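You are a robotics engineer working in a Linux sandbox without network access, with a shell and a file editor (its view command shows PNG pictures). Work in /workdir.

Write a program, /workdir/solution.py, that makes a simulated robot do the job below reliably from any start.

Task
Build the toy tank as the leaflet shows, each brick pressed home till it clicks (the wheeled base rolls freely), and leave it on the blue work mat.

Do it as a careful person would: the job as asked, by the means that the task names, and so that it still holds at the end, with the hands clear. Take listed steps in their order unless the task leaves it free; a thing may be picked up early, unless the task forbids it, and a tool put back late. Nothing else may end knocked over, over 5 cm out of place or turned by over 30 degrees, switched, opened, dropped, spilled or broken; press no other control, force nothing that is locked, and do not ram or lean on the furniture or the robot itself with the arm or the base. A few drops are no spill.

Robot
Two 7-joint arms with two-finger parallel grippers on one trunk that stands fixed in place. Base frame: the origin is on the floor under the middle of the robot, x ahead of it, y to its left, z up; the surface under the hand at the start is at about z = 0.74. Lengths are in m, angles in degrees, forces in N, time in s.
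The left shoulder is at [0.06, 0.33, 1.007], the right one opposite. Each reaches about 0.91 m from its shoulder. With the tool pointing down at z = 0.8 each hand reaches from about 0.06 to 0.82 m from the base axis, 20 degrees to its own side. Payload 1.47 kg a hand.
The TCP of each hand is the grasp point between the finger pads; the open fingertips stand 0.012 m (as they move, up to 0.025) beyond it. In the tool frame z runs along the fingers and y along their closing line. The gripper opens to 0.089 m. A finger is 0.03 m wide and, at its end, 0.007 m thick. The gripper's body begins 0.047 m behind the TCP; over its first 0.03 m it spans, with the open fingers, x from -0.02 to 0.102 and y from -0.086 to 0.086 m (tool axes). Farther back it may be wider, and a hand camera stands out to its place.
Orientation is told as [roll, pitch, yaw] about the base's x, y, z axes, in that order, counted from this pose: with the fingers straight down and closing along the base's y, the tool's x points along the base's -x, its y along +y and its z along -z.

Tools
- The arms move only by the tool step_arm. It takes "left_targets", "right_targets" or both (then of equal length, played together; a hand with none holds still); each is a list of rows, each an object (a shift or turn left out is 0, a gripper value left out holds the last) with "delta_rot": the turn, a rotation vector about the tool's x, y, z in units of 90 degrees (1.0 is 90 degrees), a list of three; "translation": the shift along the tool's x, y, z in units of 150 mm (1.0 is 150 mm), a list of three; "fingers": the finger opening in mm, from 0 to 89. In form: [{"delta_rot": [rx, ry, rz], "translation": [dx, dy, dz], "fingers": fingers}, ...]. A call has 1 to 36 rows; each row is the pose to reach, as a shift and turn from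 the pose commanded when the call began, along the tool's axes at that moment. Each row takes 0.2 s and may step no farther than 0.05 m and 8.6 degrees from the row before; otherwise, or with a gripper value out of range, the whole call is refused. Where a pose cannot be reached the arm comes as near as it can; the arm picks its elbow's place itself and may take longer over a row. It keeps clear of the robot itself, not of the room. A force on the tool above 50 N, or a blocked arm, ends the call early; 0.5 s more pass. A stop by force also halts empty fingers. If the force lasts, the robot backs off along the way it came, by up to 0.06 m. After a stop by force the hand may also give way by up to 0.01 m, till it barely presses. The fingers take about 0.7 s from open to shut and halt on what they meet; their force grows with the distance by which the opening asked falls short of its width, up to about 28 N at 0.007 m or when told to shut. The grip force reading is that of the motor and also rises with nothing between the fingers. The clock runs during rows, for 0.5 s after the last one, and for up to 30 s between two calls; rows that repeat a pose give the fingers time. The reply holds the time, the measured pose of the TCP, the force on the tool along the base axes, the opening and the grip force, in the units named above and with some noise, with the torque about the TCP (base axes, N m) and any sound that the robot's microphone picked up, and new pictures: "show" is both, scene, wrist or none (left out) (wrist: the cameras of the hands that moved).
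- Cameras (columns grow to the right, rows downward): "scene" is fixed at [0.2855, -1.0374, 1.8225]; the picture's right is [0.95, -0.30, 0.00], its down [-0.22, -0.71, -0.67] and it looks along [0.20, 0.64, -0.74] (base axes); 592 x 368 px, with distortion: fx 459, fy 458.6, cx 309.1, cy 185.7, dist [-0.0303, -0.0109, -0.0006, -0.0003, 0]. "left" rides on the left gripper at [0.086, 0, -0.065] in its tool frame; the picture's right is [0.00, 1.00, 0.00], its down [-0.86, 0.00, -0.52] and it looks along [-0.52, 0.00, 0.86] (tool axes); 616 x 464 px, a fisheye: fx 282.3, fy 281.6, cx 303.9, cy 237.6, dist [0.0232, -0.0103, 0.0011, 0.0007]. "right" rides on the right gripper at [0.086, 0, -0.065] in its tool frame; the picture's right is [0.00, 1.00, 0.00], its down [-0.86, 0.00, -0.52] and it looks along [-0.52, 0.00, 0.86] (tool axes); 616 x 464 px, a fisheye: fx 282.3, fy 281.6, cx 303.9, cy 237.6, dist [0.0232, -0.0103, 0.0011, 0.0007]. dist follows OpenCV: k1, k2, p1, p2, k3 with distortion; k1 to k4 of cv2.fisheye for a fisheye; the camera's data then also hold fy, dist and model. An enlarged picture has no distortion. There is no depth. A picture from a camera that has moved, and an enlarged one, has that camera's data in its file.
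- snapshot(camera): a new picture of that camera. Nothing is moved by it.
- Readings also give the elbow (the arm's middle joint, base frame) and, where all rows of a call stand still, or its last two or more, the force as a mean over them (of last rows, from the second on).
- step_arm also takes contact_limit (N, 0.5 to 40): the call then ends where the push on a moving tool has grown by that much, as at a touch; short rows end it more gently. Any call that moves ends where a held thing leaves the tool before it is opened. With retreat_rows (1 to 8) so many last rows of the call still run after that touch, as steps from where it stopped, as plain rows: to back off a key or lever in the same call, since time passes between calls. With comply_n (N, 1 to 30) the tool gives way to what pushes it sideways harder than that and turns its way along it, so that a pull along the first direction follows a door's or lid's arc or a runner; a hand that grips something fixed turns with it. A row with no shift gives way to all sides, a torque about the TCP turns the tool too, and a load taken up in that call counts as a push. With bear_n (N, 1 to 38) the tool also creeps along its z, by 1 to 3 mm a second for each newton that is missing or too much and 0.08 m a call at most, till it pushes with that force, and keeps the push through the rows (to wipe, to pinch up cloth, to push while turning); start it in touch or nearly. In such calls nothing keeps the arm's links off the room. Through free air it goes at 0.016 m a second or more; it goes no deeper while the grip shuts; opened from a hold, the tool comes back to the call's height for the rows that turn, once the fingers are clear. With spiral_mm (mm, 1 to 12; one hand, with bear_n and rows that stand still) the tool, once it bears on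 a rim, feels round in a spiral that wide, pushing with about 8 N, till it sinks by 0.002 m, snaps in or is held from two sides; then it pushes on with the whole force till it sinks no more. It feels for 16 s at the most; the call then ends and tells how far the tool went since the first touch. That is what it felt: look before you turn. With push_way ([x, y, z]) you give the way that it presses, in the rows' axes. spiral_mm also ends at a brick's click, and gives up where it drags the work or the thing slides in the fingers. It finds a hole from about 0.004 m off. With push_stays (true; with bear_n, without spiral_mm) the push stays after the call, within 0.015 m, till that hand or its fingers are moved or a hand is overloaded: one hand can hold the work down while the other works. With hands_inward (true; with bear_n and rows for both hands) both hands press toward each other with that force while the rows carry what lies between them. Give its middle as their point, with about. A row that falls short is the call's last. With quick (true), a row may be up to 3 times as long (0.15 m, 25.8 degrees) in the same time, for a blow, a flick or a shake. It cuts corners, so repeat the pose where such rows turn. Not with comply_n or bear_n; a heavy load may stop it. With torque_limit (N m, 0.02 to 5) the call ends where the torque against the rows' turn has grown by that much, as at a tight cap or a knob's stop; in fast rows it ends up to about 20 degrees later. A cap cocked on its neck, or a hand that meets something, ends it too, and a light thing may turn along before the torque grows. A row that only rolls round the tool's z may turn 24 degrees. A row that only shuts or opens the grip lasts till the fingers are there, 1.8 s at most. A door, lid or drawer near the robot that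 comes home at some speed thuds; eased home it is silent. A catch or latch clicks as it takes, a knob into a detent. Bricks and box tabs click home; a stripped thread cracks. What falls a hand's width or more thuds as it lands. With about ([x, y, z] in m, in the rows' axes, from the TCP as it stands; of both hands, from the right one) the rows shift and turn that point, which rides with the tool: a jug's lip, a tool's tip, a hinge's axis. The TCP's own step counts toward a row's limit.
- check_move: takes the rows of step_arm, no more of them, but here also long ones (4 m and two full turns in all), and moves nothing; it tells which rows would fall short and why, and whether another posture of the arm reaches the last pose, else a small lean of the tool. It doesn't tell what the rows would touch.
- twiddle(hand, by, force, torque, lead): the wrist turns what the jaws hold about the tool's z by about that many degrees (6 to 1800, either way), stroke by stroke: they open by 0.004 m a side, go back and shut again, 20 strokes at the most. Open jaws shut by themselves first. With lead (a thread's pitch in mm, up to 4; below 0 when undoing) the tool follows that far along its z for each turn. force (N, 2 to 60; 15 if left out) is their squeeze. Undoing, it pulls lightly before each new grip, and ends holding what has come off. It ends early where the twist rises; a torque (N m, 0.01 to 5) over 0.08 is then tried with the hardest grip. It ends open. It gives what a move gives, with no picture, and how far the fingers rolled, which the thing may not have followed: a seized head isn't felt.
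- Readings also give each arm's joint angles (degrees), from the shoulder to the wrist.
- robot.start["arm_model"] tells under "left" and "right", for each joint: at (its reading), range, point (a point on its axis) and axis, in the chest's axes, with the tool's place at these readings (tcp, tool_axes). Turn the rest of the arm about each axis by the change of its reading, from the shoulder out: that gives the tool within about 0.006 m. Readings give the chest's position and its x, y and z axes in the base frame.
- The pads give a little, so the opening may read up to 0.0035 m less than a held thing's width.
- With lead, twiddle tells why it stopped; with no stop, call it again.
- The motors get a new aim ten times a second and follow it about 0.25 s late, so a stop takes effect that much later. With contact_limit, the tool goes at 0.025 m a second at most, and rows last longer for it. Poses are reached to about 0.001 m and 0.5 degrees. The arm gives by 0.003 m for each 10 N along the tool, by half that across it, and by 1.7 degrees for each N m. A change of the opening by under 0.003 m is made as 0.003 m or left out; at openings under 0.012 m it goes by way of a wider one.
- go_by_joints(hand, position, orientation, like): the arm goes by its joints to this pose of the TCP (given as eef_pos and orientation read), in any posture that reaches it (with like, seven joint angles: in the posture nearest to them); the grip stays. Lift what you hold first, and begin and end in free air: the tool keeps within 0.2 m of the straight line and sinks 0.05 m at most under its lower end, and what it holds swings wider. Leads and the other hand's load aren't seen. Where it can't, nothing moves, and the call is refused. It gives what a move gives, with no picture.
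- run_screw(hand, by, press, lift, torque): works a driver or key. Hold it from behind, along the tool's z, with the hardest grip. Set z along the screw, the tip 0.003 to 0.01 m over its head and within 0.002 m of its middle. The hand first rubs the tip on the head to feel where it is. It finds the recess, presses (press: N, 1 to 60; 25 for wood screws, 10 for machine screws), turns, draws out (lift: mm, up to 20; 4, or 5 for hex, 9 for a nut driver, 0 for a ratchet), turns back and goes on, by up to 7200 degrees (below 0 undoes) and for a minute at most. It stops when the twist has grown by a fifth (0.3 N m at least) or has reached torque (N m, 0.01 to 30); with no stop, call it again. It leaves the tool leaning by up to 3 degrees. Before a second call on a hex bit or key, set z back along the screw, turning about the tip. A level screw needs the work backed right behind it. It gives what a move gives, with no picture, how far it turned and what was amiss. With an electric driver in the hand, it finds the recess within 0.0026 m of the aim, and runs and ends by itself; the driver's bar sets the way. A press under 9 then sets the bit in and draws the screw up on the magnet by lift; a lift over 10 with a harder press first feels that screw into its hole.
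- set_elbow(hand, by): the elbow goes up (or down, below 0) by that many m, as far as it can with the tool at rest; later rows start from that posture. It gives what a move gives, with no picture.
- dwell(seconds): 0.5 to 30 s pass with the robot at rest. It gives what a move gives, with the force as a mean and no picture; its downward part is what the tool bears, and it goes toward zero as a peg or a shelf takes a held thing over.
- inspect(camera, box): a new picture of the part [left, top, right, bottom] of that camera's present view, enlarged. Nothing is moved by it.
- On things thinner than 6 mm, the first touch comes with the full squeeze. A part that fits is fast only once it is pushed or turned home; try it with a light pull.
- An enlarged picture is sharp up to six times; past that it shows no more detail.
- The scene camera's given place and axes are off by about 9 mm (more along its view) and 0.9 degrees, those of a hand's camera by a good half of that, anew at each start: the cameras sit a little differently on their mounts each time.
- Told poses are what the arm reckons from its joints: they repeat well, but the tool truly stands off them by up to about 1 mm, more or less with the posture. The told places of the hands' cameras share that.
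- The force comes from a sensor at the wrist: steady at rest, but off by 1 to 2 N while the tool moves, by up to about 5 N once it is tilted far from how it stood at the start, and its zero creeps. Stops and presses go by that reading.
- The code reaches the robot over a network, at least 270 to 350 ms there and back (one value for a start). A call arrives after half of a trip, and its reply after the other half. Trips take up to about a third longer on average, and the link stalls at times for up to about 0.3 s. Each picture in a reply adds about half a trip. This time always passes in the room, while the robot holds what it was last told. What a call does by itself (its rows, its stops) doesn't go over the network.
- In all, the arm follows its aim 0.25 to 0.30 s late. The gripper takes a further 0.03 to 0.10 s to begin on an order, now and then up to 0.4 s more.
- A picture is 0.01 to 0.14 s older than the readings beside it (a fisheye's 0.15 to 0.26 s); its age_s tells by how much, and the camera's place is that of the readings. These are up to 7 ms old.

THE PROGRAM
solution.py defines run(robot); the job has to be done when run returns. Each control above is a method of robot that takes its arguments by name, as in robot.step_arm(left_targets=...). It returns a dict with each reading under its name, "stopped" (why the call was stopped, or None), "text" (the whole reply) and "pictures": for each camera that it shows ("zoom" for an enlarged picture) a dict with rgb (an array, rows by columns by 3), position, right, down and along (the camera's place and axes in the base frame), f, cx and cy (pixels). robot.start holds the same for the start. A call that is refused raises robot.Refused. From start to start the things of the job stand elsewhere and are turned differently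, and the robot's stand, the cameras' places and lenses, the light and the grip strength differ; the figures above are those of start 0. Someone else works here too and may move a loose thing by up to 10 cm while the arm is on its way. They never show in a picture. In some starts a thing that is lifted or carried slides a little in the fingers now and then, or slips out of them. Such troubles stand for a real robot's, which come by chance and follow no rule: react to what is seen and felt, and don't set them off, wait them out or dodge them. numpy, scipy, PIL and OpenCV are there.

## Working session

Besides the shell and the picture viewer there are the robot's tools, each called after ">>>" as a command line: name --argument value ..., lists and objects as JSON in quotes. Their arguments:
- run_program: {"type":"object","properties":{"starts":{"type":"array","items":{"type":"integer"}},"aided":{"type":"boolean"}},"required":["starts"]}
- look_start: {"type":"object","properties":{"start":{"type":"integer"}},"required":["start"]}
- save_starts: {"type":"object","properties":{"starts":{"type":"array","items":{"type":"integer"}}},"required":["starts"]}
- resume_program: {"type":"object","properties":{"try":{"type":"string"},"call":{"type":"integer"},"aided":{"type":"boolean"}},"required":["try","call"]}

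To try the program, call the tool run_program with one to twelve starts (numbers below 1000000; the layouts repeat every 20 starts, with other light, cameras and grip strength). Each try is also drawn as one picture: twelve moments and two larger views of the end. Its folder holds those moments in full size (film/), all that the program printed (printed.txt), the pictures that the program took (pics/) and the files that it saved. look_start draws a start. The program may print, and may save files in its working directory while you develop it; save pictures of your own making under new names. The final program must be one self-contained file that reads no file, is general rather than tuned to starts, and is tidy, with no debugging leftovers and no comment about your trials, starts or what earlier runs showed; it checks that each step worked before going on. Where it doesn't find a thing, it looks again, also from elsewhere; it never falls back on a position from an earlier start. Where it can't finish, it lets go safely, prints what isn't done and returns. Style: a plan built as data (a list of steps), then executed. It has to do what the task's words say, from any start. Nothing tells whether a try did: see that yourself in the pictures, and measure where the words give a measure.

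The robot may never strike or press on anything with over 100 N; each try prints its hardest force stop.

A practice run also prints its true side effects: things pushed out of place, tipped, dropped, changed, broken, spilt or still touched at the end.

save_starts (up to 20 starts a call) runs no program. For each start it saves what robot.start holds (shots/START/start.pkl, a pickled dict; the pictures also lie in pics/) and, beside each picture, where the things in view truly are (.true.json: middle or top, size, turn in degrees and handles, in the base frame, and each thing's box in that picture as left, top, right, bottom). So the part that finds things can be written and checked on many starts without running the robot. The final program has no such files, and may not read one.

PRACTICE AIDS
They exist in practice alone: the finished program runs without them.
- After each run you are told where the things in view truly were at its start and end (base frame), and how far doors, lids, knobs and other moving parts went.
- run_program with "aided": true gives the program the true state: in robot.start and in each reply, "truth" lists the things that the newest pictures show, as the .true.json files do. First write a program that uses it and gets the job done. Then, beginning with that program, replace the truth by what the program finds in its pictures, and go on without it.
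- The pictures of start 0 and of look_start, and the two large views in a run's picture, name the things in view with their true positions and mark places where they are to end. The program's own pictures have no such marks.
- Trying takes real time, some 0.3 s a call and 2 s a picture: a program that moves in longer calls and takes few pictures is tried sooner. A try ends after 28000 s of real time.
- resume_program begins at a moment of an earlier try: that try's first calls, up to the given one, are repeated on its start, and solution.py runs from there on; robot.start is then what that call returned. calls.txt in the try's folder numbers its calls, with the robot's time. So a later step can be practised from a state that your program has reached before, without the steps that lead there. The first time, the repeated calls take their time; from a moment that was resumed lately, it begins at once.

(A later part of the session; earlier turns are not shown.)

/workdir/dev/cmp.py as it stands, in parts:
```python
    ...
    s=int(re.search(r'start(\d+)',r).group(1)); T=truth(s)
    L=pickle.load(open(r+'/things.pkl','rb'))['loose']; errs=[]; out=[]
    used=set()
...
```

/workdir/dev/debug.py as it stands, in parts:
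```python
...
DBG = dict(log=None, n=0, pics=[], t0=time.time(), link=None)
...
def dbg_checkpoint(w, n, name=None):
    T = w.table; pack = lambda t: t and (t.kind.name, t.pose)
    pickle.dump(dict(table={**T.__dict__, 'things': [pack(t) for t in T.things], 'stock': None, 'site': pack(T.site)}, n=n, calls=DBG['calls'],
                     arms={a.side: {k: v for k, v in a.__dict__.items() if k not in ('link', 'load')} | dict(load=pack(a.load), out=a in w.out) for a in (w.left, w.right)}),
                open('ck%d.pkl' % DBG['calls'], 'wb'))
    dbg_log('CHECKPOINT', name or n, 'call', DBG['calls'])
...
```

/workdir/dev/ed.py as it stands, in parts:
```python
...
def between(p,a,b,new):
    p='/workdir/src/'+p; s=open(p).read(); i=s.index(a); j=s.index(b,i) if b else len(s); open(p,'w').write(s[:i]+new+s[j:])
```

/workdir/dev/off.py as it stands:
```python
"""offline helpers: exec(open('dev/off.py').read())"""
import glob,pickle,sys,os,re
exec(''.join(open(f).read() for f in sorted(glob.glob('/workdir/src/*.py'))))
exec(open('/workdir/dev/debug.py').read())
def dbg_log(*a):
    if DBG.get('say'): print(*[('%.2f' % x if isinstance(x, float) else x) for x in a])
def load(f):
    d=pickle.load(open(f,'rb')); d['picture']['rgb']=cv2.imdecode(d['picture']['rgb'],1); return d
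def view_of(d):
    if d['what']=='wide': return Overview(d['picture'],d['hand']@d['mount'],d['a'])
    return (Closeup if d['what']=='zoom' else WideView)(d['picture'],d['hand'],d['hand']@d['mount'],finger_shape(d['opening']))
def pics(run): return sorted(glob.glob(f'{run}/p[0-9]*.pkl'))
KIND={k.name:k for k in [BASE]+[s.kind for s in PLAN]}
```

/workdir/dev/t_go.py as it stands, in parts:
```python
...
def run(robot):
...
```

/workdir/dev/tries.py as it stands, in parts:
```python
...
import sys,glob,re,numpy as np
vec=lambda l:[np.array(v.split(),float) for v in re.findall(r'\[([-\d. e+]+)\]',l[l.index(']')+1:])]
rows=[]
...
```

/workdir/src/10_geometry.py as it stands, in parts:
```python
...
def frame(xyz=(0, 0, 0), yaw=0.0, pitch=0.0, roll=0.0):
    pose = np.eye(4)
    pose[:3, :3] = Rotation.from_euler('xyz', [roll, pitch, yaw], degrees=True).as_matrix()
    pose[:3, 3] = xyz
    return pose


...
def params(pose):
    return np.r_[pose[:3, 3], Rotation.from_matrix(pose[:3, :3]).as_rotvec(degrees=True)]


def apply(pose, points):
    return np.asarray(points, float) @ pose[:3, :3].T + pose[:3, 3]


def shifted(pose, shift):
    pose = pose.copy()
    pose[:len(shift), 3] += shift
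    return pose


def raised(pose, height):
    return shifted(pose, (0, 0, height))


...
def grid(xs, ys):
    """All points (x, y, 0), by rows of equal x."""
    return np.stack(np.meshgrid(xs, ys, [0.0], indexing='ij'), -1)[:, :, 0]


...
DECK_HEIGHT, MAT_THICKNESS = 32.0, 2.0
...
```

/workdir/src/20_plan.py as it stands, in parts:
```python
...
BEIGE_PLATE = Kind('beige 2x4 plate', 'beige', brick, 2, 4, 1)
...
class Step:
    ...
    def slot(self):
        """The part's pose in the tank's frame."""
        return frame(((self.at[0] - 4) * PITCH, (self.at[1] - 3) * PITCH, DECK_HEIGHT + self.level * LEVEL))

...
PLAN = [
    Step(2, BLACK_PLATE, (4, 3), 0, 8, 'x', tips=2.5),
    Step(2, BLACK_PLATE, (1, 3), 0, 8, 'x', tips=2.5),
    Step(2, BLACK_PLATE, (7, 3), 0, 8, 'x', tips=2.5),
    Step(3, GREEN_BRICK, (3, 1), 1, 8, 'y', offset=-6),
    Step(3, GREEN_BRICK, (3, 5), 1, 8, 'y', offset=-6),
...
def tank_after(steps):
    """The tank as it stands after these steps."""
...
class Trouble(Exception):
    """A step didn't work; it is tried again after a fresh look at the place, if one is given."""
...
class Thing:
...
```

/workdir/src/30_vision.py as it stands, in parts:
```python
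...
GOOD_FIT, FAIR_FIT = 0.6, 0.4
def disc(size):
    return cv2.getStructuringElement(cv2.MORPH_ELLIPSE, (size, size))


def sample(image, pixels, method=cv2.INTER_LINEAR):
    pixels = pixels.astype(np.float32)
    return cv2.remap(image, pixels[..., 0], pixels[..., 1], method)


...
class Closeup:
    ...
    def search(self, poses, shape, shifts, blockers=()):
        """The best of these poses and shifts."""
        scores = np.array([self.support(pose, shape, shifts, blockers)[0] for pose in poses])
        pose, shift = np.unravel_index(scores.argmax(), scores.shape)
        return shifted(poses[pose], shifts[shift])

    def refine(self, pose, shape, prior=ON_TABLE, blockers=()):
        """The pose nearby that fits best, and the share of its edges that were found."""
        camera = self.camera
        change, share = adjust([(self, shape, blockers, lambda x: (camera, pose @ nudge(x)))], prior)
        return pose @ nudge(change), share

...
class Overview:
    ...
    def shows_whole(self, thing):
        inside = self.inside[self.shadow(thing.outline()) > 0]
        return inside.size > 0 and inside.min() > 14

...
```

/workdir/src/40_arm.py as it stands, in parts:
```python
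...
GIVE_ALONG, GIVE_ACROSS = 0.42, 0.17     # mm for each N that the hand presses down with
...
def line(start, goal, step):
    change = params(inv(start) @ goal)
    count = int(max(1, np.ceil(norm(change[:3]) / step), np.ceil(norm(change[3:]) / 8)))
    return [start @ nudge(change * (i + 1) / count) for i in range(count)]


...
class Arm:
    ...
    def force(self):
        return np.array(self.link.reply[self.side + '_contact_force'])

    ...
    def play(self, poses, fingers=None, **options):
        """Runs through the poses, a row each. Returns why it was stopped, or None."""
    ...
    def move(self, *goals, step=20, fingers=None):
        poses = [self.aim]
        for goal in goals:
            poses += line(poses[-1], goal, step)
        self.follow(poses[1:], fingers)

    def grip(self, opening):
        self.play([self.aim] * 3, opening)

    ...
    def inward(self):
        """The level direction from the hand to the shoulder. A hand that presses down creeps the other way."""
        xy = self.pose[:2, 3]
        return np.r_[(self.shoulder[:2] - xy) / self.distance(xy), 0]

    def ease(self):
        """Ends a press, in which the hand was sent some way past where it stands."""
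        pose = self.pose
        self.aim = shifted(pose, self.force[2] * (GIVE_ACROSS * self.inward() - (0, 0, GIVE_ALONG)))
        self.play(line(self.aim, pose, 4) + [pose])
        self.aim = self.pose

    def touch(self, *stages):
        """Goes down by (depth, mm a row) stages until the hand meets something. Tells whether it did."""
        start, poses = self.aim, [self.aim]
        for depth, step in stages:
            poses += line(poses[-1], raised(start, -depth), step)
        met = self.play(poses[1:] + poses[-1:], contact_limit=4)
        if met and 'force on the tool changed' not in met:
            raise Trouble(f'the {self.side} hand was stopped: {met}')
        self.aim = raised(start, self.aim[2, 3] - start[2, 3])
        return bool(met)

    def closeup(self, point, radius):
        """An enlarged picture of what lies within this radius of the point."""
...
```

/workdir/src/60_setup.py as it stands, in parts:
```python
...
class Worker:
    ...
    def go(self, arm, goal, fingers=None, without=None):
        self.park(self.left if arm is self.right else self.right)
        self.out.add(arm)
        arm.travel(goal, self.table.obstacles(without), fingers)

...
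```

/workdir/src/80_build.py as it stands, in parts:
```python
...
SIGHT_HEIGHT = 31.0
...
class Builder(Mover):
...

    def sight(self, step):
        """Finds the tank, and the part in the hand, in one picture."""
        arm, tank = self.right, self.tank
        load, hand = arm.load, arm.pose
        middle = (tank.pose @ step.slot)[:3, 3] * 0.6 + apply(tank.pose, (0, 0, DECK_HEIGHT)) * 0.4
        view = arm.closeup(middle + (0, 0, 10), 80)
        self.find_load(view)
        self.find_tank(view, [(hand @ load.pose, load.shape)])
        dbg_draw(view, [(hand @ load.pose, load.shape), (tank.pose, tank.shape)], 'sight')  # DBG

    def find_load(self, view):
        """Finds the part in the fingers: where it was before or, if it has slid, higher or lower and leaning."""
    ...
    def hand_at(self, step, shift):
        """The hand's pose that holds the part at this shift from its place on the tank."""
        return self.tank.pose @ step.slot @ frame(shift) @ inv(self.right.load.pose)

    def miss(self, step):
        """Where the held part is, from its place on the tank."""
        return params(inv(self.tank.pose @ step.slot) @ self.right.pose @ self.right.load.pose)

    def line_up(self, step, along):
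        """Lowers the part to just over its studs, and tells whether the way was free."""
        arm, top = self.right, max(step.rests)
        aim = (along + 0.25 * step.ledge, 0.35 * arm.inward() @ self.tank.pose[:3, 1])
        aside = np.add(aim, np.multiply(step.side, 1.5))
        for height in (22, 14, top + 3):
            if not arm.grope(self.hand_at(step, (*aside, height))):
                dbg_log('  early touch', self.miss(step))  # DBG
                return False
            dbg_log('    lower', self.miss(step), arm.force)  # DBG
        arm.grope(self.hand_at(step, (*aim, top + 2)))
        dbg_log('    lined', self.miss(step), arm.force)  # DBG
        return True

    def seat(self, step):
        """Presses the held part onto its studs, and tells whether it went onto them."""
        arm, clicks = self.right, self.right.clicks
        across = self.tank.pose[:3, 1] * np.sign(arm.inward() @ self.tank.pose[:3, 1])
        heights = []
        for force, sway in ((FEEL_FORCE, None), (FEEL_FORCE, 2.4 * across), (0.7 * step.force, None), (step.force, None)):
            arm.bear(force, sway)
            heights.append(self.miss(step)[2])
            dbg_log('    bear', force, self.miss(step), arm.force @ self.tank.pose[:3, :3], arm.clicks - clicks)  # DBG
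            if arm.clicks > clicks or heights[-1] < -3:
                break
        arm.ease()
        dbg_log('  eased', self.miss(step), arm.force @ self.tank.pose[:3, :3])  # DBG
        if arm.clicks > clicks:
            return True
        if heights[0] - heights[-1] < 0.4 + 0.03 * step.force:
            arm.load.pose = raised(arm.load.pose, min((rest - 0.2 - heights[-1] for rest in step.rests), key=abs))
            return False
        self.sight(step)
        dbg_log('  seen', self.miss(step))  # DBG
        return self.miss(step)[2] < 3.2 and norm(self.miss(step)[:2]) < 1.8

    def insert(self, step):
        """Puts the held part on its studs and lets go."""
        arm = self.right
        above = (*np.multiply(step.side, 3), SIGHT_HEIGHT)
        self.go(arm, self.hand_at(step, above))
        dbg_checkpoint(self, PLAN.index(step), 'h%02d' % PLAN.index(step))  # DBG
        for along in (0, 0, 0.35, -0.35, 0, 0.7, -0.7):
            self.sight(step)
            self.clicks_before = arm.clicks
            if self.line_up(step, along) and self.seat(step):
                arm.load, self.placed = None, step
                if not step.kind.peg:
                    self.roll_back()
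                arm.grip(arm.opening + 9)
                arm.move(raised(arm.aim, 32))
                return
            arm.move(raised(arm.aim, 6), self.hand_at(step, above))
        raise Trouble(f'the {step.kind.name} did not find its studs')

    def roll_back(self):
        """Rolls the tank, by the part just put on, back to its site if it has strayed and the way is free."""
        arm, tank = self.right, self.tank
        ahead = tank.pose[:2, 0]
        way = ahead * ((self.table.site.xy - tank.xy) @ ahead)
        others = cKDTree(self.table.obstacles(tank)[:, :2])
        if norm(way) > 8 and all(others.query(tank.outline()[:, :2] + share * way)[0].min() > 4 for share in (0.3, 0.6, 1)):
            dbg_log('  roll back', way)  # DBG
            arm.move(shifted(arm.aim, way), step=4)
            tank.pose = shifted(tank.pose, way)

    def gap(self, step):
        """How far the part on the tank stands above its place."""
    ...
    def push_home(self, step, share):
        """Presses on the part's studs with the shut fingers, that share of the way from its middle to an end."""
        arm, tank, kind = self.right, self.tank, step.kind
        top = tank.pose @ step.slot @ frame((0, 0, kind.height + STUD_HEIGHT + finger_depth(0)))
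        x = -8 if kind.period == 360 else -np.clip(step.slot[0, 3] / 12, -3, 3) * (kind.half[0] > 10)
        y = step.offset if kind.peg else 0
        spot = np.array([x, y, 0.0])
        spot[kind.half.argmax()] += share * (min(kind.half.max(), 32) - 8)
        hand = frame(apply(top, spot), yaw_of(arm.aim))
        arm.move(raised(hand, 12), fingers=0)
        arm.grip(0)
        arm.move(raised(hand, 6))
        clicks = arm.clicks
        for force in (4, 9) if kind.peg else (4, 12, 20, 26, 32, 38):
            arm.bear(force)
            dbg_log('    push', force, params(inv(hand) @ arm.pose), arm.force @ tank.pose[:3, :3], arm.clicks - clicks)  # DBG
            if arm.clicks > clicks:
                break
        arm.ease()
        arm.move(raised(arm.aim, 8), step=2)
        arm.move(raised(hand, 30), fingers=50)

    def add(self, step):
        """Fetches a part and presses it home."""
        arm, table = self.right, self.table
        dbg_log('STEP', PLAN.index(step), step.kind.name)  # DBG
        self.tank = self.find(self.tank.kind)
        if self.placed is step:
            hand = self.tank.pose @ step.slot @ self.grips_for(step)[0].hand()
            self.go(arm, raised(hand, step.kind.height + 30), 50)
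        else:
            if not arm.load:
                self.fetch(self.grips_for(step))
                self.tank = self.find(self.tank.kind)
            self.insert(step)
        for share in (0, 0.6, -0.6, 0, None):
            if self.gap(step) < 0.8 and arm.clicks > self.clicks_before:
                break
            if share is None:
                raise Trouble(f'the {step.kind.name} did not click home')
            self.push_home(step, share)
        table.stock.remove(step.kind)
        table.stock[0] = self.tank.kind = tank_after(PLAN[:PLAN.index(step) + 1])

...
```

```bash
cd /workdir && for r in 30:12 36:11 36:10 36:18; do s=${r%:*}; n=${r#*:}; echo "== $r"; grep -v "colour\|stopped in row.*as much\|lower\|CHECKP\|guess\| load \| tank " runs/034_start$s/log.txt | sed -n "/STEP $n /,/STEP $((n+1)) /p" | sed 's/^\[\([0-9]*\)|[0-9]*\]/\1/; s/  */ /g; s/\[ /[/g' | grep -v "close look\|table touch\|gripped\|fetch\|shift\|elbow" | cut -c1-110 | head -40; done; grep -c "heard: click" runs/034*/log.txt
```

```text
== 30:12
962 STEP 12 brown round brick
995 lined [-0.4 -0.33 6.47 0.21 0.23 -0.27] [-0.2 -0.4 0.3]
997 bear 4.00 [-0.25 0.17 3.27 0.21 0.23 -0.17] [0.44 -2.16 4.8 ] 0
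1002 bear 4.00 [-0.16 0.07 3.17 0.11 0.22 -0.07] [0.3 -0.5 3.4] 0
1004 reply right heard: click
1004 bear 11.90 [0.03 0.17 0.08 0.22 0.13 -0.07] [0.29 -2.87 9.9 ] 1
1005 eased [-0.59 0.34 0.18 -0.08 0.11 -0.17] [0.42 -2.83 2.3 ]
1008 check [-0. -0. 0.16 0.25 0.06 -0. ] 0.87
1008 STEP 13 dark grey 1x8 brick
== 36:11
1098 STEP 11 light green 2x4 brick
1132 lined [-0.18 -0.6 8.07 0.22 0.1 -0.15] [-0.4 -0.4 -0.4]
1134 bear 4.00 [0.02 0.2 3.47 0.22 0.1 -0.15] [0.42 -2.83 5.2 ] 0
1138 bear 4.00 [0.29 0.1 3.27 0.32 0.1 -0.15] [0.48 -2.29 4. ] 0
1140 bear 11.90 [-0.07 0.02 0.47 0.42 0. -0.15] [0.4 -3.5 11. ] 0
1142 bear 17.00 [-0.21 -0.02 0.37 0.42 0. -0.15] [0.33 -2.78 16.4 ] 0
1144 reply right heard: click
1144 eased [-0.16 0.03 0.37 0.32 0. -0.15] [0.29 -4.35 7.3 ]
1149 check [-0. 0. 1.1 0.24 -0.51 -0. ] 0.91
1156 push 4 [-0.4 0.04 0.09 0.3 -0.1 0.1 ] [0.01 -3.18 5. ] 0
1158 push 12 [-0.21 0.39 -0.21 0.6 -0.1 0.1 ] [0.22 -3.63 12.1 ] 0
1160 push 20 [-0.71 0.31 -0.21 1.1 -0.2 0.1 ] [0.1 -3. 18.5] 0
1162 push 26 [-1.16 0.1 -0.21 1.5 -0.2 0.1 ] [-0.02 -2.82 24.3 ] 0
1164 push 32 [-1.11 0.19 -0.21 1.6 -0.1 0.1 ] [0.25 -2.73 30.7 ] 0
1165 push 38 [-1.43 0.02 -0.31 1.9 -0.1 0.2 ] [0.36 -1.66 36.6 ] 0
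1171 TROUBLE the right hand fell short
1172 STEP 11 light green 2x4 brick
1174 check [-0. 0. 0.67 -0.09 -0.42 -0. ] 0.93
1174 STEP 12 brown round brick
== 36:10
996 STEP 10 light green slope
1025 lined [0.62 -0.15 5.84 -0.38 -0.14 -0.02] [0.1 -0.2 -0.4]
1026 bear 4.00 [0.67 0.2 3.84 -0.28 -0.14 -0.02] [0.24 -2.96 4.6 ] 0
1031 bear 4.00 [0.53 0.16 3.55 -0.08 -0.24 -0.01] [0.12 -2.33 3.8 ] 0
1033 bear 11.90 [0.62 0.16 1.35 0.02 -0.24 -0.01] [0.26 -2.29 9.1 ] 0
1035 bear 17.00 [0.8 0.11 0.94 -0.08 -0.14 -0.01] [0.12 -4.48 16.9 ] 0
1037 eased [0.85 0.15 0.94 -0.18 -0.14 -0.02] [0.13 -3.81 7.2 ]
1037 seen [-0.22 0.12 1. -0.19 0.29 0.01]
1043 check [-0. 0. 1.08 -0.36 0.1 0. ] 0.93
1050 push 4 [0.27 -0.64 -0.01 0.3 0. 0.1 ] [-0.16 -3.08 5.1 ] 0
1052 push 12 [-0.08 -0.45 -0.11 -0.2 -0. 0.1 ] [-0.16 -2.86 11. ] 0
1054 push 20 [0.37 -0.24 -0.21 -0.7 0.1 0.1 ] [-0.05 -2.01 18.2 ] 0
1056 reply right heard: click
1056 push 26 [-0.34 -0.08 -0.31 -0.9 0.1 0.1 ] [0.03 -4.43 25.5 ] 1
1063 check [0. 0. 0.98 -0.41 0.52 0. ] 0.96
1071 push 4 [-0.29 -0.19 -0.21 -0.2 -0.1 0.05] [0.06 -1.39 3.8 ] 0
1073 push 12 [-0.51 -0.18 -0.31 -0.4 -0. 0.05] [-0.27 -3.93 12.1 ] 0
1075 push 20 [-0.38 -0.14 -0.41 -0.4 0.2 -0.05] [-0.16 -2.86 18.8 ] 0
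1077 push 26 [-0.42 -0.01 -0.51 -0.8 0.2 -0.05] [-0.05 -2.01 25. ] 0
1078 push 32 [-0.1 -0.06 -0.61 -0.8 0.3 -0.05] [0.14 -3.36 31.1 ] 0
1081 push 38 [-0.46 -0.09 -0.71 -0.7 0.3 -0.15] [0.5 -1.62 36.6 ] 0
1086 TROUBLE the right hand fell short
1088 STEP 10 light green slope
1098 check [-0. 0. 0.4 -0.13 0.12 -0. ] 0.92
1098 STEP 11 light green 2x4 brick
== 36:18
1661 STEP 18 beige round plate
1689 lined [-0.26 -0.64 6.65 -0.1 -0.46 0.3 ] [0.5 -0.1 -1. ]
1691 bear 4.00 [-0.15 0.03 3.25 0. -0.46 0.3 ] [0.35 -2.11 4.4 ] 0
1696 bear 4.00 [-0.11 0.07 3.05 -0.1 -0.46 0.3 ] [0.26 -2.29 4.3 ] 0
1698 reply right heard: click
1698 bear 11.90 [0.07 0.19 -0.14 0.2 -0.36 0.4 ] [0.43 -4.53 11.6 ] 1
1699 eased [-0.36 0.74 0.06 -0.1 -0.36 0.4 ] [0.5 -3.55 5.4 ]
1704 check [-0. 0. 0.85 -0.4 -0.11 0. ] 0.84
1712 push 4 [0.41 -0.09 -0.01 -0.3 0. -0.05] [0.21 -2.15 3.9 ] 0
1714 push 12 [0.5 -0.14 -0.11 -0.2 -0.1 -0.05] [0.31 -1.53 10.2 ] 0
1716 push 20 [0.06 0.09 -0.31 -0.7 0. -0.05] [0.21 -2.15 19.2 ] 0
1718 push 26 [0.55 0.17 -0.41 -1. 0. -0.05] [0.39 -3.5 26. ] 0
1720 push 32 [0.42 0.35 -0.51 -1.5 0.1 -0.05] [0.46 -2.74 31.8 ] 0
1722 push 38 [0.42 0.35 -0.61 -2. 0.1 -0.05] [0.27 -1.62 36.4 ] 0
1727 TROUBLE the right hand fell short
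1729 STEP 18 beige round plate
1739 check [-0. 0. 0.91 -0.16 -0.26 -0. ] 0.94
1747 push 4 [-0.43 0.27 0.19 0.4 -0.2 -0.04] [0.56 -2.34 5.4 ] 0
1749 push 12 [-0.73 0.77 -0.21 0.5 -0.1 -0.04] [0.42 -2.38 11.7 ] 0
1751 push 20 [-0.73 0.77 -0.41 1. -0.2 0.06] [0.43 -1.94 18.1 ] 0
1753 push 26 [-0.33 0.67 -0.51 1.4 -0.2 -0.04] [0.31 -1.75 24.9 ] 0
1755 push 32 [-1.04 0.6 -0.61 1.6 -0.3 -0.04] [0.47 -3.77 32. ] 0
1756 push 38 [-0.78 0.46 -0.71 2.1 -0.3 -0.04] [0.49 -3.1 37.6 ] 0
1762 TROUBLE the right hand fell short
1764 STEP 18 beige round plate
1766 check [-0. 0. 0.41 -0.31 -0.18 -0. ] 0.92
runs/034_start26/log.txt:1
runs/034_start27/log.txt:19
runs/034_start28/log.txt:19
runs/034_start29/log.txt:19
runs/034_start30/log.txt:19
runs/034_start32/log.txt:19
runs/034_start33/log.txt:19
runs/034_start34/log.txt:19
runs/034_start35/log.txt:1
runs/034_start36/log.txt:19
runs/034_start37/log.txt:19
runs/034_start38/log.txt:19
```

```bash
cd /workdir
cat > /tmp/t1.py <<'EOF'
exec(open('dev/off.py').read())
# first-sight statistics: slid minus unmoved share
import re
rows=[]
for f in sorted(glob.glob('runs/034_start*/log.txt')):
    L=open(f).read().split('\n'); step=None; fresh=False
    for i,l in enumerate(L):
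        if ' STEP ' in l: step=int(l.split()[2])
        if 'gripped ' in l: fresh=True
        if '  load ' in l and '  load ' in L[i+1]:
            v=lambda l:[np.array(x.split(),float) for x in re.findall(r'\[([-\d. e+]+)\]',l[l.index(']')+1:])]
            if fresh: rows.append((step,f[-10:-8],float(L[i+1].split()[-1])-float(l.split()[-1]),*(v(L[i+1])[0]-v(l)[0])[[0,2]],v(L[i+1])[1][1]-v(l)[1][1]))
            fresh=False
for s in range(19):
    print(s,PLAN[s].kind.name[:14].ljust(14),' '.join('%+.2f/%+.1f'%(r[2],r[4]) for r in rows if r[0]==s))
EOF
python /tmp/t1.py
```

```text
0 black 2x6 plat +0.00/-0.3 -0.01/-0.2 +0.00/-0.1 +0.00/+0.3 +0.02/+0.7 +0.00/-0.1 +0.00/+0.3 -0.01/+0.1 +0.00/-0.1 +0.00/+0.3 +0.00/-0.1 +0.01/+0.3 +0.00/+0.3 +0.02/-0.3 +0.00/-0.4
1 black 2x6 plat -0.01/+0.1 +0.00/-0.2 +0.01/-0.3 -0.01/+0.2 -0.01/+0.3 +0.00/+0.1 +0.00/+0.2 +0.00/-0.1 +0.00/-0.2 +0.01/+0.5 +0.02/-0.5 +0.00/-0.3
2 black 2x6 plat +0.00/+0.0 +0.00/-0.2 +0.00/-0.5 +0.01/+0.1 +0.00/+0.3 +0.01/-0.3 +0.00/-0.3 +0.03/+0.7 +0.02/-0.5 +0.01/-0.7
3 green 2x6 bric +0.01/-0.2 +0.01/-0.1 +0.00/+0.2 +0.00/-0.1 +0.00/+0.2 +0.00/-0.1 +0.00/-0.0 +0.01/+0.4 +0.01/-0.5 +0.01/-0.3
4 green 2x6 bric +0.00/+0.0 -0.01/-0.1 +0.00/+0.0 +0.00/+0.1 +0.00/-0.0 +0.00/+0.2 +0.00/+0.1 -0.01/+0.2 +0.05/-0.4 +0.01/-0.2
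5 green slope    +0.00/-0.1 +0.15/-0.9 +0.00/-0.1 +0.02/+0.3 +0.01/-0.3 +0.04/-0.5 +0.03/-0.5 +0.02/+0.3 +0.13/-1.6 +0.27/-1.9
6 yellow round b +0.00/-0.1 +0.00/-0.5 -0.02/-0.1 +0.03/-1.5 +0.02/+0.2 +0.03/-1.0 -0.09/+0.8 -0.01/+0.7 +0.08/-1.4 +0.07/-0.4
7 yellow round b -0.03/-0.0 -0.02/-0.6 -0.07/-0.2 +0.02/+0.6 +0.02/+0.2 -0.09/-0.4 +0.03/-0.2 -0.03/+0.6 +0.03/-0.8 +0.02/-1.0
8 grey round bri +0.03/-0.2 -0.01/-0.1 +0.00/-0.2 -0.01/-0.7 -0.05/+0.7 +0.09/-0.4 -0.02/-0.0 +0.06/+0.6 +0.11/-0.6 +0.01/-0.6
9 beige 2x4 plat +0.01/-0.3 +0.01/-0.5 -0.01/+0.1 -0.01/+0.3 +0.00/-0.2 +0.01/+0.2 +0.00/-0.4 +0.00/+0.4 +0.08/-0.8 +0.01/-0.2
10 light green sl +0.05/-0.5 +0.15/-0.8 +0.07/-0.8 +0.01/+0.1 +0.00/-0.1 +0.02/+0.4 -0.02/-0.7 +0.01/+0.0 +0.08/-0.6 +0.10/-1.3
11 light green 2x +0.07/-0.5 +0.01/-0.2 +0.05/+0.1 -0.02/-0.4 +0.00/+0.1 +0.09/-0.6 +0.01/+0.3 +0.03/+0.4 +0.16/-1.0 +0.06/-0.8
12 brown round br -0.02/+0.4 +0.00/-0.2 +0.01/-0.1 +0.01/-0.1 -0.01/+0.2 +0.02/-0.2 -0.01/+0.2 +0.03/+0.6 +0.03/-0.5 +0.00/+0.2
13 dark grey 1x8  +0.00/+0.2 +0.01/+0.3 +0.04/+0.5 +0.00/+0.2 +0.00/+0.4 +0.01/+0.4 +0.00/-0.1 +0.09/+0.9 +0.01/-0.2 +0.03/-0.3
14 black round br -0.02/-0.0 -0.01/-0.3 +0.00/-0.6 +0.06/-2.0 -0.03/+0.3 +0.02/-1.0 +0.01/-0.4 +0.06/-0.1 +0.11/-1.2 +0.05/+0.6
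15 light green 1x -0.02/-0.3 -0.02/-0.2 +0.00/-0.1 -0.01/-0.2 -0.01/-0.5 +0.01/+0.3 +0.03/+0.1 +0.06/+0.4 +0.00/-0.8 -0.01/-0.8
16 green 2x3 plat +0.01/-0.6 +0.01/-0.6 +0.00/+0.1 +0.01/+0.1 +0.00/-0.0 +0.01/-0.6 +0.00/-1.4 +0.03/+0.5 +0.02/-0.9 +0.00/-0.5
17 black round br -0.02/+0.2 +0.01/-0.5 -0.03/-0.7 -0.03/+0.1 -0.01/+0.3 +0.01/-0.3 +0.01/-0.8 -0.01/+0.5 +0.10/-1.7 -0.01/-1.1
18 beige round pl -0.03/+0.6 +0.01/-0.3 -0.02/+0.3 +0.00/+0.2 +0.01/+0.1 +0.03/-0.4 -0.01/+0.3 +0.03/+0.7 +0.00/-0.4 +0.01/-0.5
```

```bash
cd /workdir && cp -r src /tmp/src_034 && python - <<'EOF'
import sys; sys.path.insert(0,'dev'); from ed import *
f='src/40_arm.py'
between(f,'''    def ease(self):''','''    def touch(self''','''    def ease(self):
        """Ends a press, in which the hand was sent some way past where it stands."""
        for _ in range(3):
            pose = self.pose
            self.aim = shifted(pose, self.force[2] * (GIVE_ACROSS * self.inward() - (0, 0, GIVE_ALONG)))
            self.play(line(self.aim, pose, 4) + [pose] * 2)
            if self.force[2] < 3:
                break
        self.aim = self.pose

''')
f='src/80_build.py'
between(f,'''    def line_up(self''','''        for height in (22''','''    def line_up(self, step, dodge):
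        """Lowers the part to just over its studs, and tells whether the way was free."""
        arm, top = self.right, max(step.rests)
        aim = (inv(self.tank.pose) @ arm.aim)[:2, :2] @ dodge + (0.25 * step.ledge, 0.35 * arm.inward() @ self.tank.pose[:3, 1])
        aside = np.add(aim, np.multiply(step.side, 1.5))
''')
between(f,'''        if arm.clicks > clicks:
            return True
        if heights[0]''','''    def roll_back''','''        if arm.clicks > clicks:
            return True
        if heights[0] - heights[-1] < 0.4 + 0.03 * step.force:
            if self.holds_fast(step):
                return True
            felt = min((rest - 0.1 - 0.012 * step.force - heights[-1] for rest in step.rests), key=abs)
            arm.load.pose = raised(arm.load.pose, felt)
            return False
        self.sight(step)
        dbg_log('  seen', self.miss(step))  # DBG
        return self.miss(step)[2] < 3.2 and norm(self.miss(step)[:2]) < 1.8 or self.holds_fast(step)

    def holds_fast(self, step):
        """Tries the held part with a light pull. If the tank comes up with it, that is set down again."""
        arm, tank, down = self.right, self.tank, self.right.aim
        arm.move(raised(down, 6), step=2)
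        view = self.view_of(step)
        blockers = [(arm.pose @ arm.load.pose, arm.load.shape)]
        shifts = np.array(list(product(np.arange(-4, 4.1), np.arange(-4, 4.1), range(7)))) @ tank.pose[:3, :3].T
        pose = view.search([tank.pose @ frame(pitch=pitch) for pitch in (0, -2, 2)], tank.shape, shifts, blockers)
        pose, share = view.refine(pose, tank.shape, (9, 9, 5, 2, 3, 3), blockers)
        rise = (pose @ step.slot - tank.pose @ step.slot)[2, 3]
        dbg_log('  pull', rise, params(inv(tank.pose) @ pose), share)  # DBG
        if rise < 2.7 and share > FAIR_FIT:
            return False
        arm.move(down, step=2)
        return True

    def insert(self, step):
        """Puts the held part on its studs and lets go."""
        arm = self.right
        above = (*np.multiply(step.side, 3), SIGHT_HEIGHT)
        self.go(arm, self.hand_at(step, above))
        dbg_checkpoint(self, PLAN.index(step), 'h%02d' % PLAN.index(step))  # DBG
        for dodge in (0, 0), (0, 0), (0.6, 0), (-0.6, 0), (0, 0.5), (0, -0.5):
            self.sight(step)
            self.clicks_before = arm.clicks
            if self.line_up(step, dodge):
                self.placed = step
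                if self.seat(step):
                    arm.load = None
                    if not step.kind.peg:
                        self.roll_back()
                    arm.grip(arm.opening + 9)
                    arm.move(raised(arm.aim, 32))
                    return
                self.placed = None
            arm.move(raised(arm.aim, 6), self.hand_at(step, above))
        raise Trouble(f'the {step.kind.name} did not find its studs')

''')
between(f,'''    def sight(self''','''        self.find_load(view)''','''    def view_of(self, step):
        """A picture of the tank, with the step's place on it in the middle."""
        pose = self.tank.pose
        return self.right.closeup(0.6 * (pose @ step.slot)[:3, 3] + 0.4 * apply(pose, (0, 0, DECK_HEIGHT)) + (0, 0, 10), 80)

    def sight(self, step):
        """Finds the tank, and the part in the hand, in one picture."""
        tank, load, hand = self.tank, self.right.load, self.right.pose
        view = self.view_of(step)
''')
sub(f,"-np.clip(step.slot[0, 3] / 12, -3, 3)","-np.clip(step.slot[0, 3] / 40, -1.2, 1.2)")
sub(f,"if self.gap(step) < 0.8 and","if self.gap(step) < 1.6 and")
EOF
cat > /tmp/t2.py <<'EOF'
exec(open('dev/off.py').read())
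# offline pull test: rise of the tank in ordinary sight pictures
import re
for run in ('28','33','36'):
    R=f'runs/034_start{run}'
    cks=[pickle.load(open(f,'rb')) for f in sorted(glob.glob(R+'/ck*.pkl'),key=lambda f:int(re.findall(r'ck(\d+)',f)[0]))]
    cks=[c for c in cks if c['arms']['right']['load']]
    P=[(f,load(f)) for f in [g.replace('/v','/p').replace('_sight.jpg','.pkl') for g in sorted(glob.glob(R+'/v*_sight.jpg'))]]
    out=[]
    for c in cks:
        step=PLAN[c['n']]; tank=Thing(tank_after(PLAN[:c['n']]),next(p for n,p in c['table']['things'] if n=='tank'))
        f,d=min(P,key=lambda fd:norm(fd[1]['hand'][:3,3]-c['arms']['right']['aim'][:3,3]))
        view=view_of(d); blockers=[(d['hand']@c['arms']['right']['load'][1],step.kind.shape)]
        shifts = np.array(list(product(np.arange(-4, 4.1), np.arange(-4, 4.1), range(7)))) @ tank.pose[:3, :3].T
        pose = view.search([tank.pose @ frame(pitch=pitch) for pitch in (0, -2, 2)], tank.shape, shifts, blockers)
        pose, share = view.refine(pose, tank.shape, (9, 9, 5, 2, 3, 3), blockers)
        out.append('%d:%.1f/%.2f'%(c['n'],(pose @ step.slot - tank.pose @ step.slot)[2, 3],share))
    print(run,*out)
EOF
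python /tmp/t2.py
```

```text
28 0:-0.0/0.88 1:-0.4/0.88 2:-0.0/0.87 3:-0.2/0.88 4:-0.3/0.82 5:-0.1/0.83 6:-0.3/0.89 7:-0.0/0.90 8:-0.1/0.89 9:-0.1/0.92 10:-0.0/0.84 11:0.0/0.89 12:-0.3/0.87 13:0.1/0.88 14:0.1/0.89 15:-0.1/0.90 16:0.1/0.89 17:-0.1/0.90 18:0.2/0.91
33 0:-0.2/0.89 1:-0.1/0.87 2:-0.3/0.85 3:-0.3/0.85 4:0.1/0.80 5:-0.2/0.81 6:-0.1/0.88 7:0.0/0.89 8:-0.0/0.89 9:-0.1/0.90 10:-0.0/0.91 11:0.0/0.87 12:0.1/0.86 13:0.3/0.89 14:-0.1/0.89 15:-0.1/0.90 16:0.1/0.90 17:-0.2/0.88 18:-0.0/0.89
36 0:0.9/0.90 1:0.6/0.90 2:0.5/0.87 3:1.0/0.90 4:0.7/0.85 5:0.6/0.87 6:0.6/0.89 7:0.5/0.89 8:0.6/0.90 9:0.5/0.92 10:0.7/0.92 11:0.6/0.88 12:0.6/0.88 13:0.6/0.90 14:0.5/0.90 15:0.8/0.90 16:0.7/0.85 17:0.6/0.89 18:0.8/0.91Traceback (most recent call last):
  File "<stdin>", line 3, in <module>
  File "/workdir/dev/ed.py", line 4, in between
    p='/workdir/src/'+p; s=open(p).read(); i=s.index(a); j=s.index(b,i) if b else len(s); open(p,'w').write(s[:i]+new+s[j:])
                           ~~~~^^^
FileNotFoundError: [Errno 2] No such file or directory: '/workdir/src/src/40_arm.py'
```

```bash
cd /workdir && python - <<'EOF'
import sys; sys.path.insert(0,'dev'); from ed import *
f='40_arm.py'
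between(f,'''    def ease(self):''','''    def touch(self''','''    def ease(self):
        """Ends a press, in which the hand was sent some way past where it stands."""
        for _ in range(3):
            pose = self.pose
            self.aim = shifted(pose, self.force[2] * (GIVE_ACROSS * self.inward() - (0, 0, GIVE_ALONG)))
            self.play(line(self.aim, pose, 4) + [pose] * 2)
            if self.force[2] < 3:
                break
        self.aim = self.pose

''')
f='80_build.py'
between(f,'''    def line_up(self''','''        for height in (22''','''    def line_up(self, step, dodge):
        """Lowers the part to just over its studs, and tells whether the way was free."""
        arm, top = self.right, max(step.rests)
        aim = (inv(self.tank.pose) @ arm.aim)[:2, :2] @ dodge + (0.25 * step.ledge, 0.35 * arm.inward() @ self.tank.pose[:3, 1])
        aside = np.add(aim, np.multiply(step.side, 1.5))
''')
between(f,'''        if arm.clicks > clicks:
            return True
        if heights[0]''','''    def roll_back''','''        if arm.clicks > clicks:
            return True
        if heights[0] - heights[-1] < 0.4 + 0.03 * step.force:
            if self.holds_fast(step):
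                return True
            felt = min((rest - 0.1 - 0.012 * step.force - heights[-1] for rest in step.rests), key=abs)
            arm.load.pose = raised(arm.load.pose, felt)
            return False
        self.sight(step)
        dbg_log('  seen', self.miss(step))  # DBG
        return self.miss(step)[2] < 3.2 and norm(self.miss(step)[:2]) < 1.8 or self.holds_fast(step)

    def holds_fast(self, step):
        """Tries the held part with a light pull. If the tank comes up with it, that is set down again."""
        arm, tank, down = self.right, self.tank, self.right.aim
        arm.move(raised(down, 6), step=2)
        view = self.view_of(step)
        blockers = [(arm.pose @ arm.load.pose, arm.load.shape)]
        shifts = np.array(list(product(np.arange(-4, 4.1), np.arange(-4, 4.1), range(7)))) @ tank.pose[:3, :3].T
        pose = view.search([tank.pose @ frame(pitch=pitch) for pitch in (0, -2, 2)], tank.shape, shifts, blockers)
        pose, share = view.refine(pose, tank.shape, (9, 9, 5, 2, 3, 3), blockers)
        rise = (pose @ step.slot - tank.pose @ step.slot)[2, 3]
        dbg_log('  pull', rise, params(inv(tank.pose) @ pose), share)  # DBG
        if rise < 2.7 and share > FAIR_FIT:
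            return False
        arm.move(down, step=2)
        return True

    def insert(self, step):
        """Puts the held part on its studs and lets go."""
        arm = self.right
        above = (*np.multiply(step.side, 3), SIGHT_HEIGHT)
        self.go(arm, self.hand_at(step, above))
        dbg_checkpoint(self, PLAN.index(step), 'h%02d' % PLAN.index(step))  # DBG
        for dodge in (0, 0), (0, 0), (0.6, 0), (-0.6, 0), (0, 0.5), (0, -0.5):
            self.sight(step)
            self.clicks_before = arm.clicks
            if self.line_up(step, dodge):
                self.placed = step
                if self.seat(step):
                    arm.load = None
                    if not step.kind.peg:
                        self.roll_back()
                    arm.grip(arm.opening + 9)
                    arm.move(raised(arm.aim, 32))
                    return
                self.placed = None
            arm.move(raised(arm.aim, 6), self.hand_at(step, above))
        raise Trouble(f'the {step.kind.name} did not find its studs')

''')
between(f,'''    def sight(self''','''        self.find_load(view)''','''    def view_of(self, step):
        """A picture of the tank, with the step's place on it in the middle."""
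        pose = self.tank.pose
        return self.right.closeup(0.6 * (pose @ step.slot)[:3, 3] + 0.4 * apply(pose, (0, 0, DECK_HEIGHT)) + (0, 0, 10), 80)

    def sight(self, step):
        """Finds the tank, and the part in the hand, in one picture."""
        tank, load, hand = self.tank, self.right.load, self.right.pose
        view = self.view_of(step)
''')
sub(f,"-np.clip(step.slot[0, 3] / 12, -3, 3)","-np.clip(step.slot[0, 3] / 40, -1.2, 1.2)")
sub(f,"if self.gap(step) < 0.8 and","if self.gap(step) < 1.6 and")
EOF
cat > /tmp/t3.py <<'EOF'
exec(open('dev/off.py').read())
# bare share of known parts, old and new rule
import re
for R in sorted(glob.glob('runs/034_start*')):
    things=pickle.load(open(R+'/things.pkl','rb'))['loose']
    L=open(R+'/log.txt').read()
    beige=[np.array([float(x) for x in m[0].replace(',',' ').split()]+[float(m[1])]) for m in re.findall(r"found \d+ \('beige 2x4 plate', array\(\[([^\]]+)\]\), np.float64\(([^)]+)\)",L)]
    if not beige: print(R,'none'); continue
    pose=frame(beige[0][:3],beige[0][3]); out=[]
    for f in pics(R)[:70]:
        d=pickle.load(open(f,'rb'))
        if d['what']!='wide' or d['t']>260: continue
        o=view_of(load(f))
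        if o.white is None or not o.shows_whole(Thing(BEIGE_PLATE,pose)): continue
        cells=o.cells(apply(pose,grid(np.arange(-14,15,2),np.arange(-30,31,2)).reshape(-1,3)))[None]
        s=[]
        for k in (1,7,9,11):
            bare=cv2.morphologyEx((o.top|o.mat).astype(np.uint8),cv2.MORPH_OPEN,disc(k))
            cov=cv2.morphologyEx(1-bare,cv2.MORPH_OPEN,disc(9))
            s.append('%.0f/%.0f'%(100*sample(bare,cells,cv2.INTER_NEAREST).mean(),100*sample(cov,cells,cv2.INTER_NEAREST).mean()))
        out.append(','.join(s))
    print(R[-2:],*out)
EOF
python /tmp/t3.py
```

```text
26 0/100,0/100,0/100,0/100 0/100,0/100,0/100,0/100 0/100,0/100,0/100,0/100
27 0/100,0/100,0/100,0/100 0/100,0/100,0/100,0/100 0/100,0/100,0/100,0/100
28 0/100,0/100,0/100,0/100
29 0/100,0/100,0/100,0/100 0/100,0/100,0/100,0/100 0/100,0/100,0/100,0/100
30 1/98,0/100,0/100,0/100 0/100,0/100,0/100,0/100 23/64,0/100,0/100,0/100
32 0/100,0/100,0/100,0/100 0/100,0/100,0/100,0/100 30/35,0/100,0/100,0/100 0/100,0/100,0/100,0/100
33 0/100,0/100,0/100,0/100 0/100,0/100,0/100,0/100 3/97,0/100,0/100,0/100 0/100,0/100,0/100,0/100 2/97,0/100,0/100,0/100 0/100,0/100,0/100,0/100
34 0/100,0/100,0/100,0/100 0/100,0/100,0/100,0/100 0/100,0/100,0/100,0/100 47/2,1/99,0/100,0/100 52/0,14/81,1/99,1/99
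35 0/100,0/100,0/100,0/100
36 0/100,0/100,0/100,0/100
37 2/98,2/98,2/98,2/98 3/97,3/97,3/97,3/97 0/100,0/100,0/100,0/100 0/100,0/100,0/100,0/100 0/100,0/100,0/100,0/100
38 0/100,0/100,0/100,0/100 0/100,0/100,0/100,0/100 36/24,4/96,0/100,0/100 3/96,0/100,0/100,0/100
```

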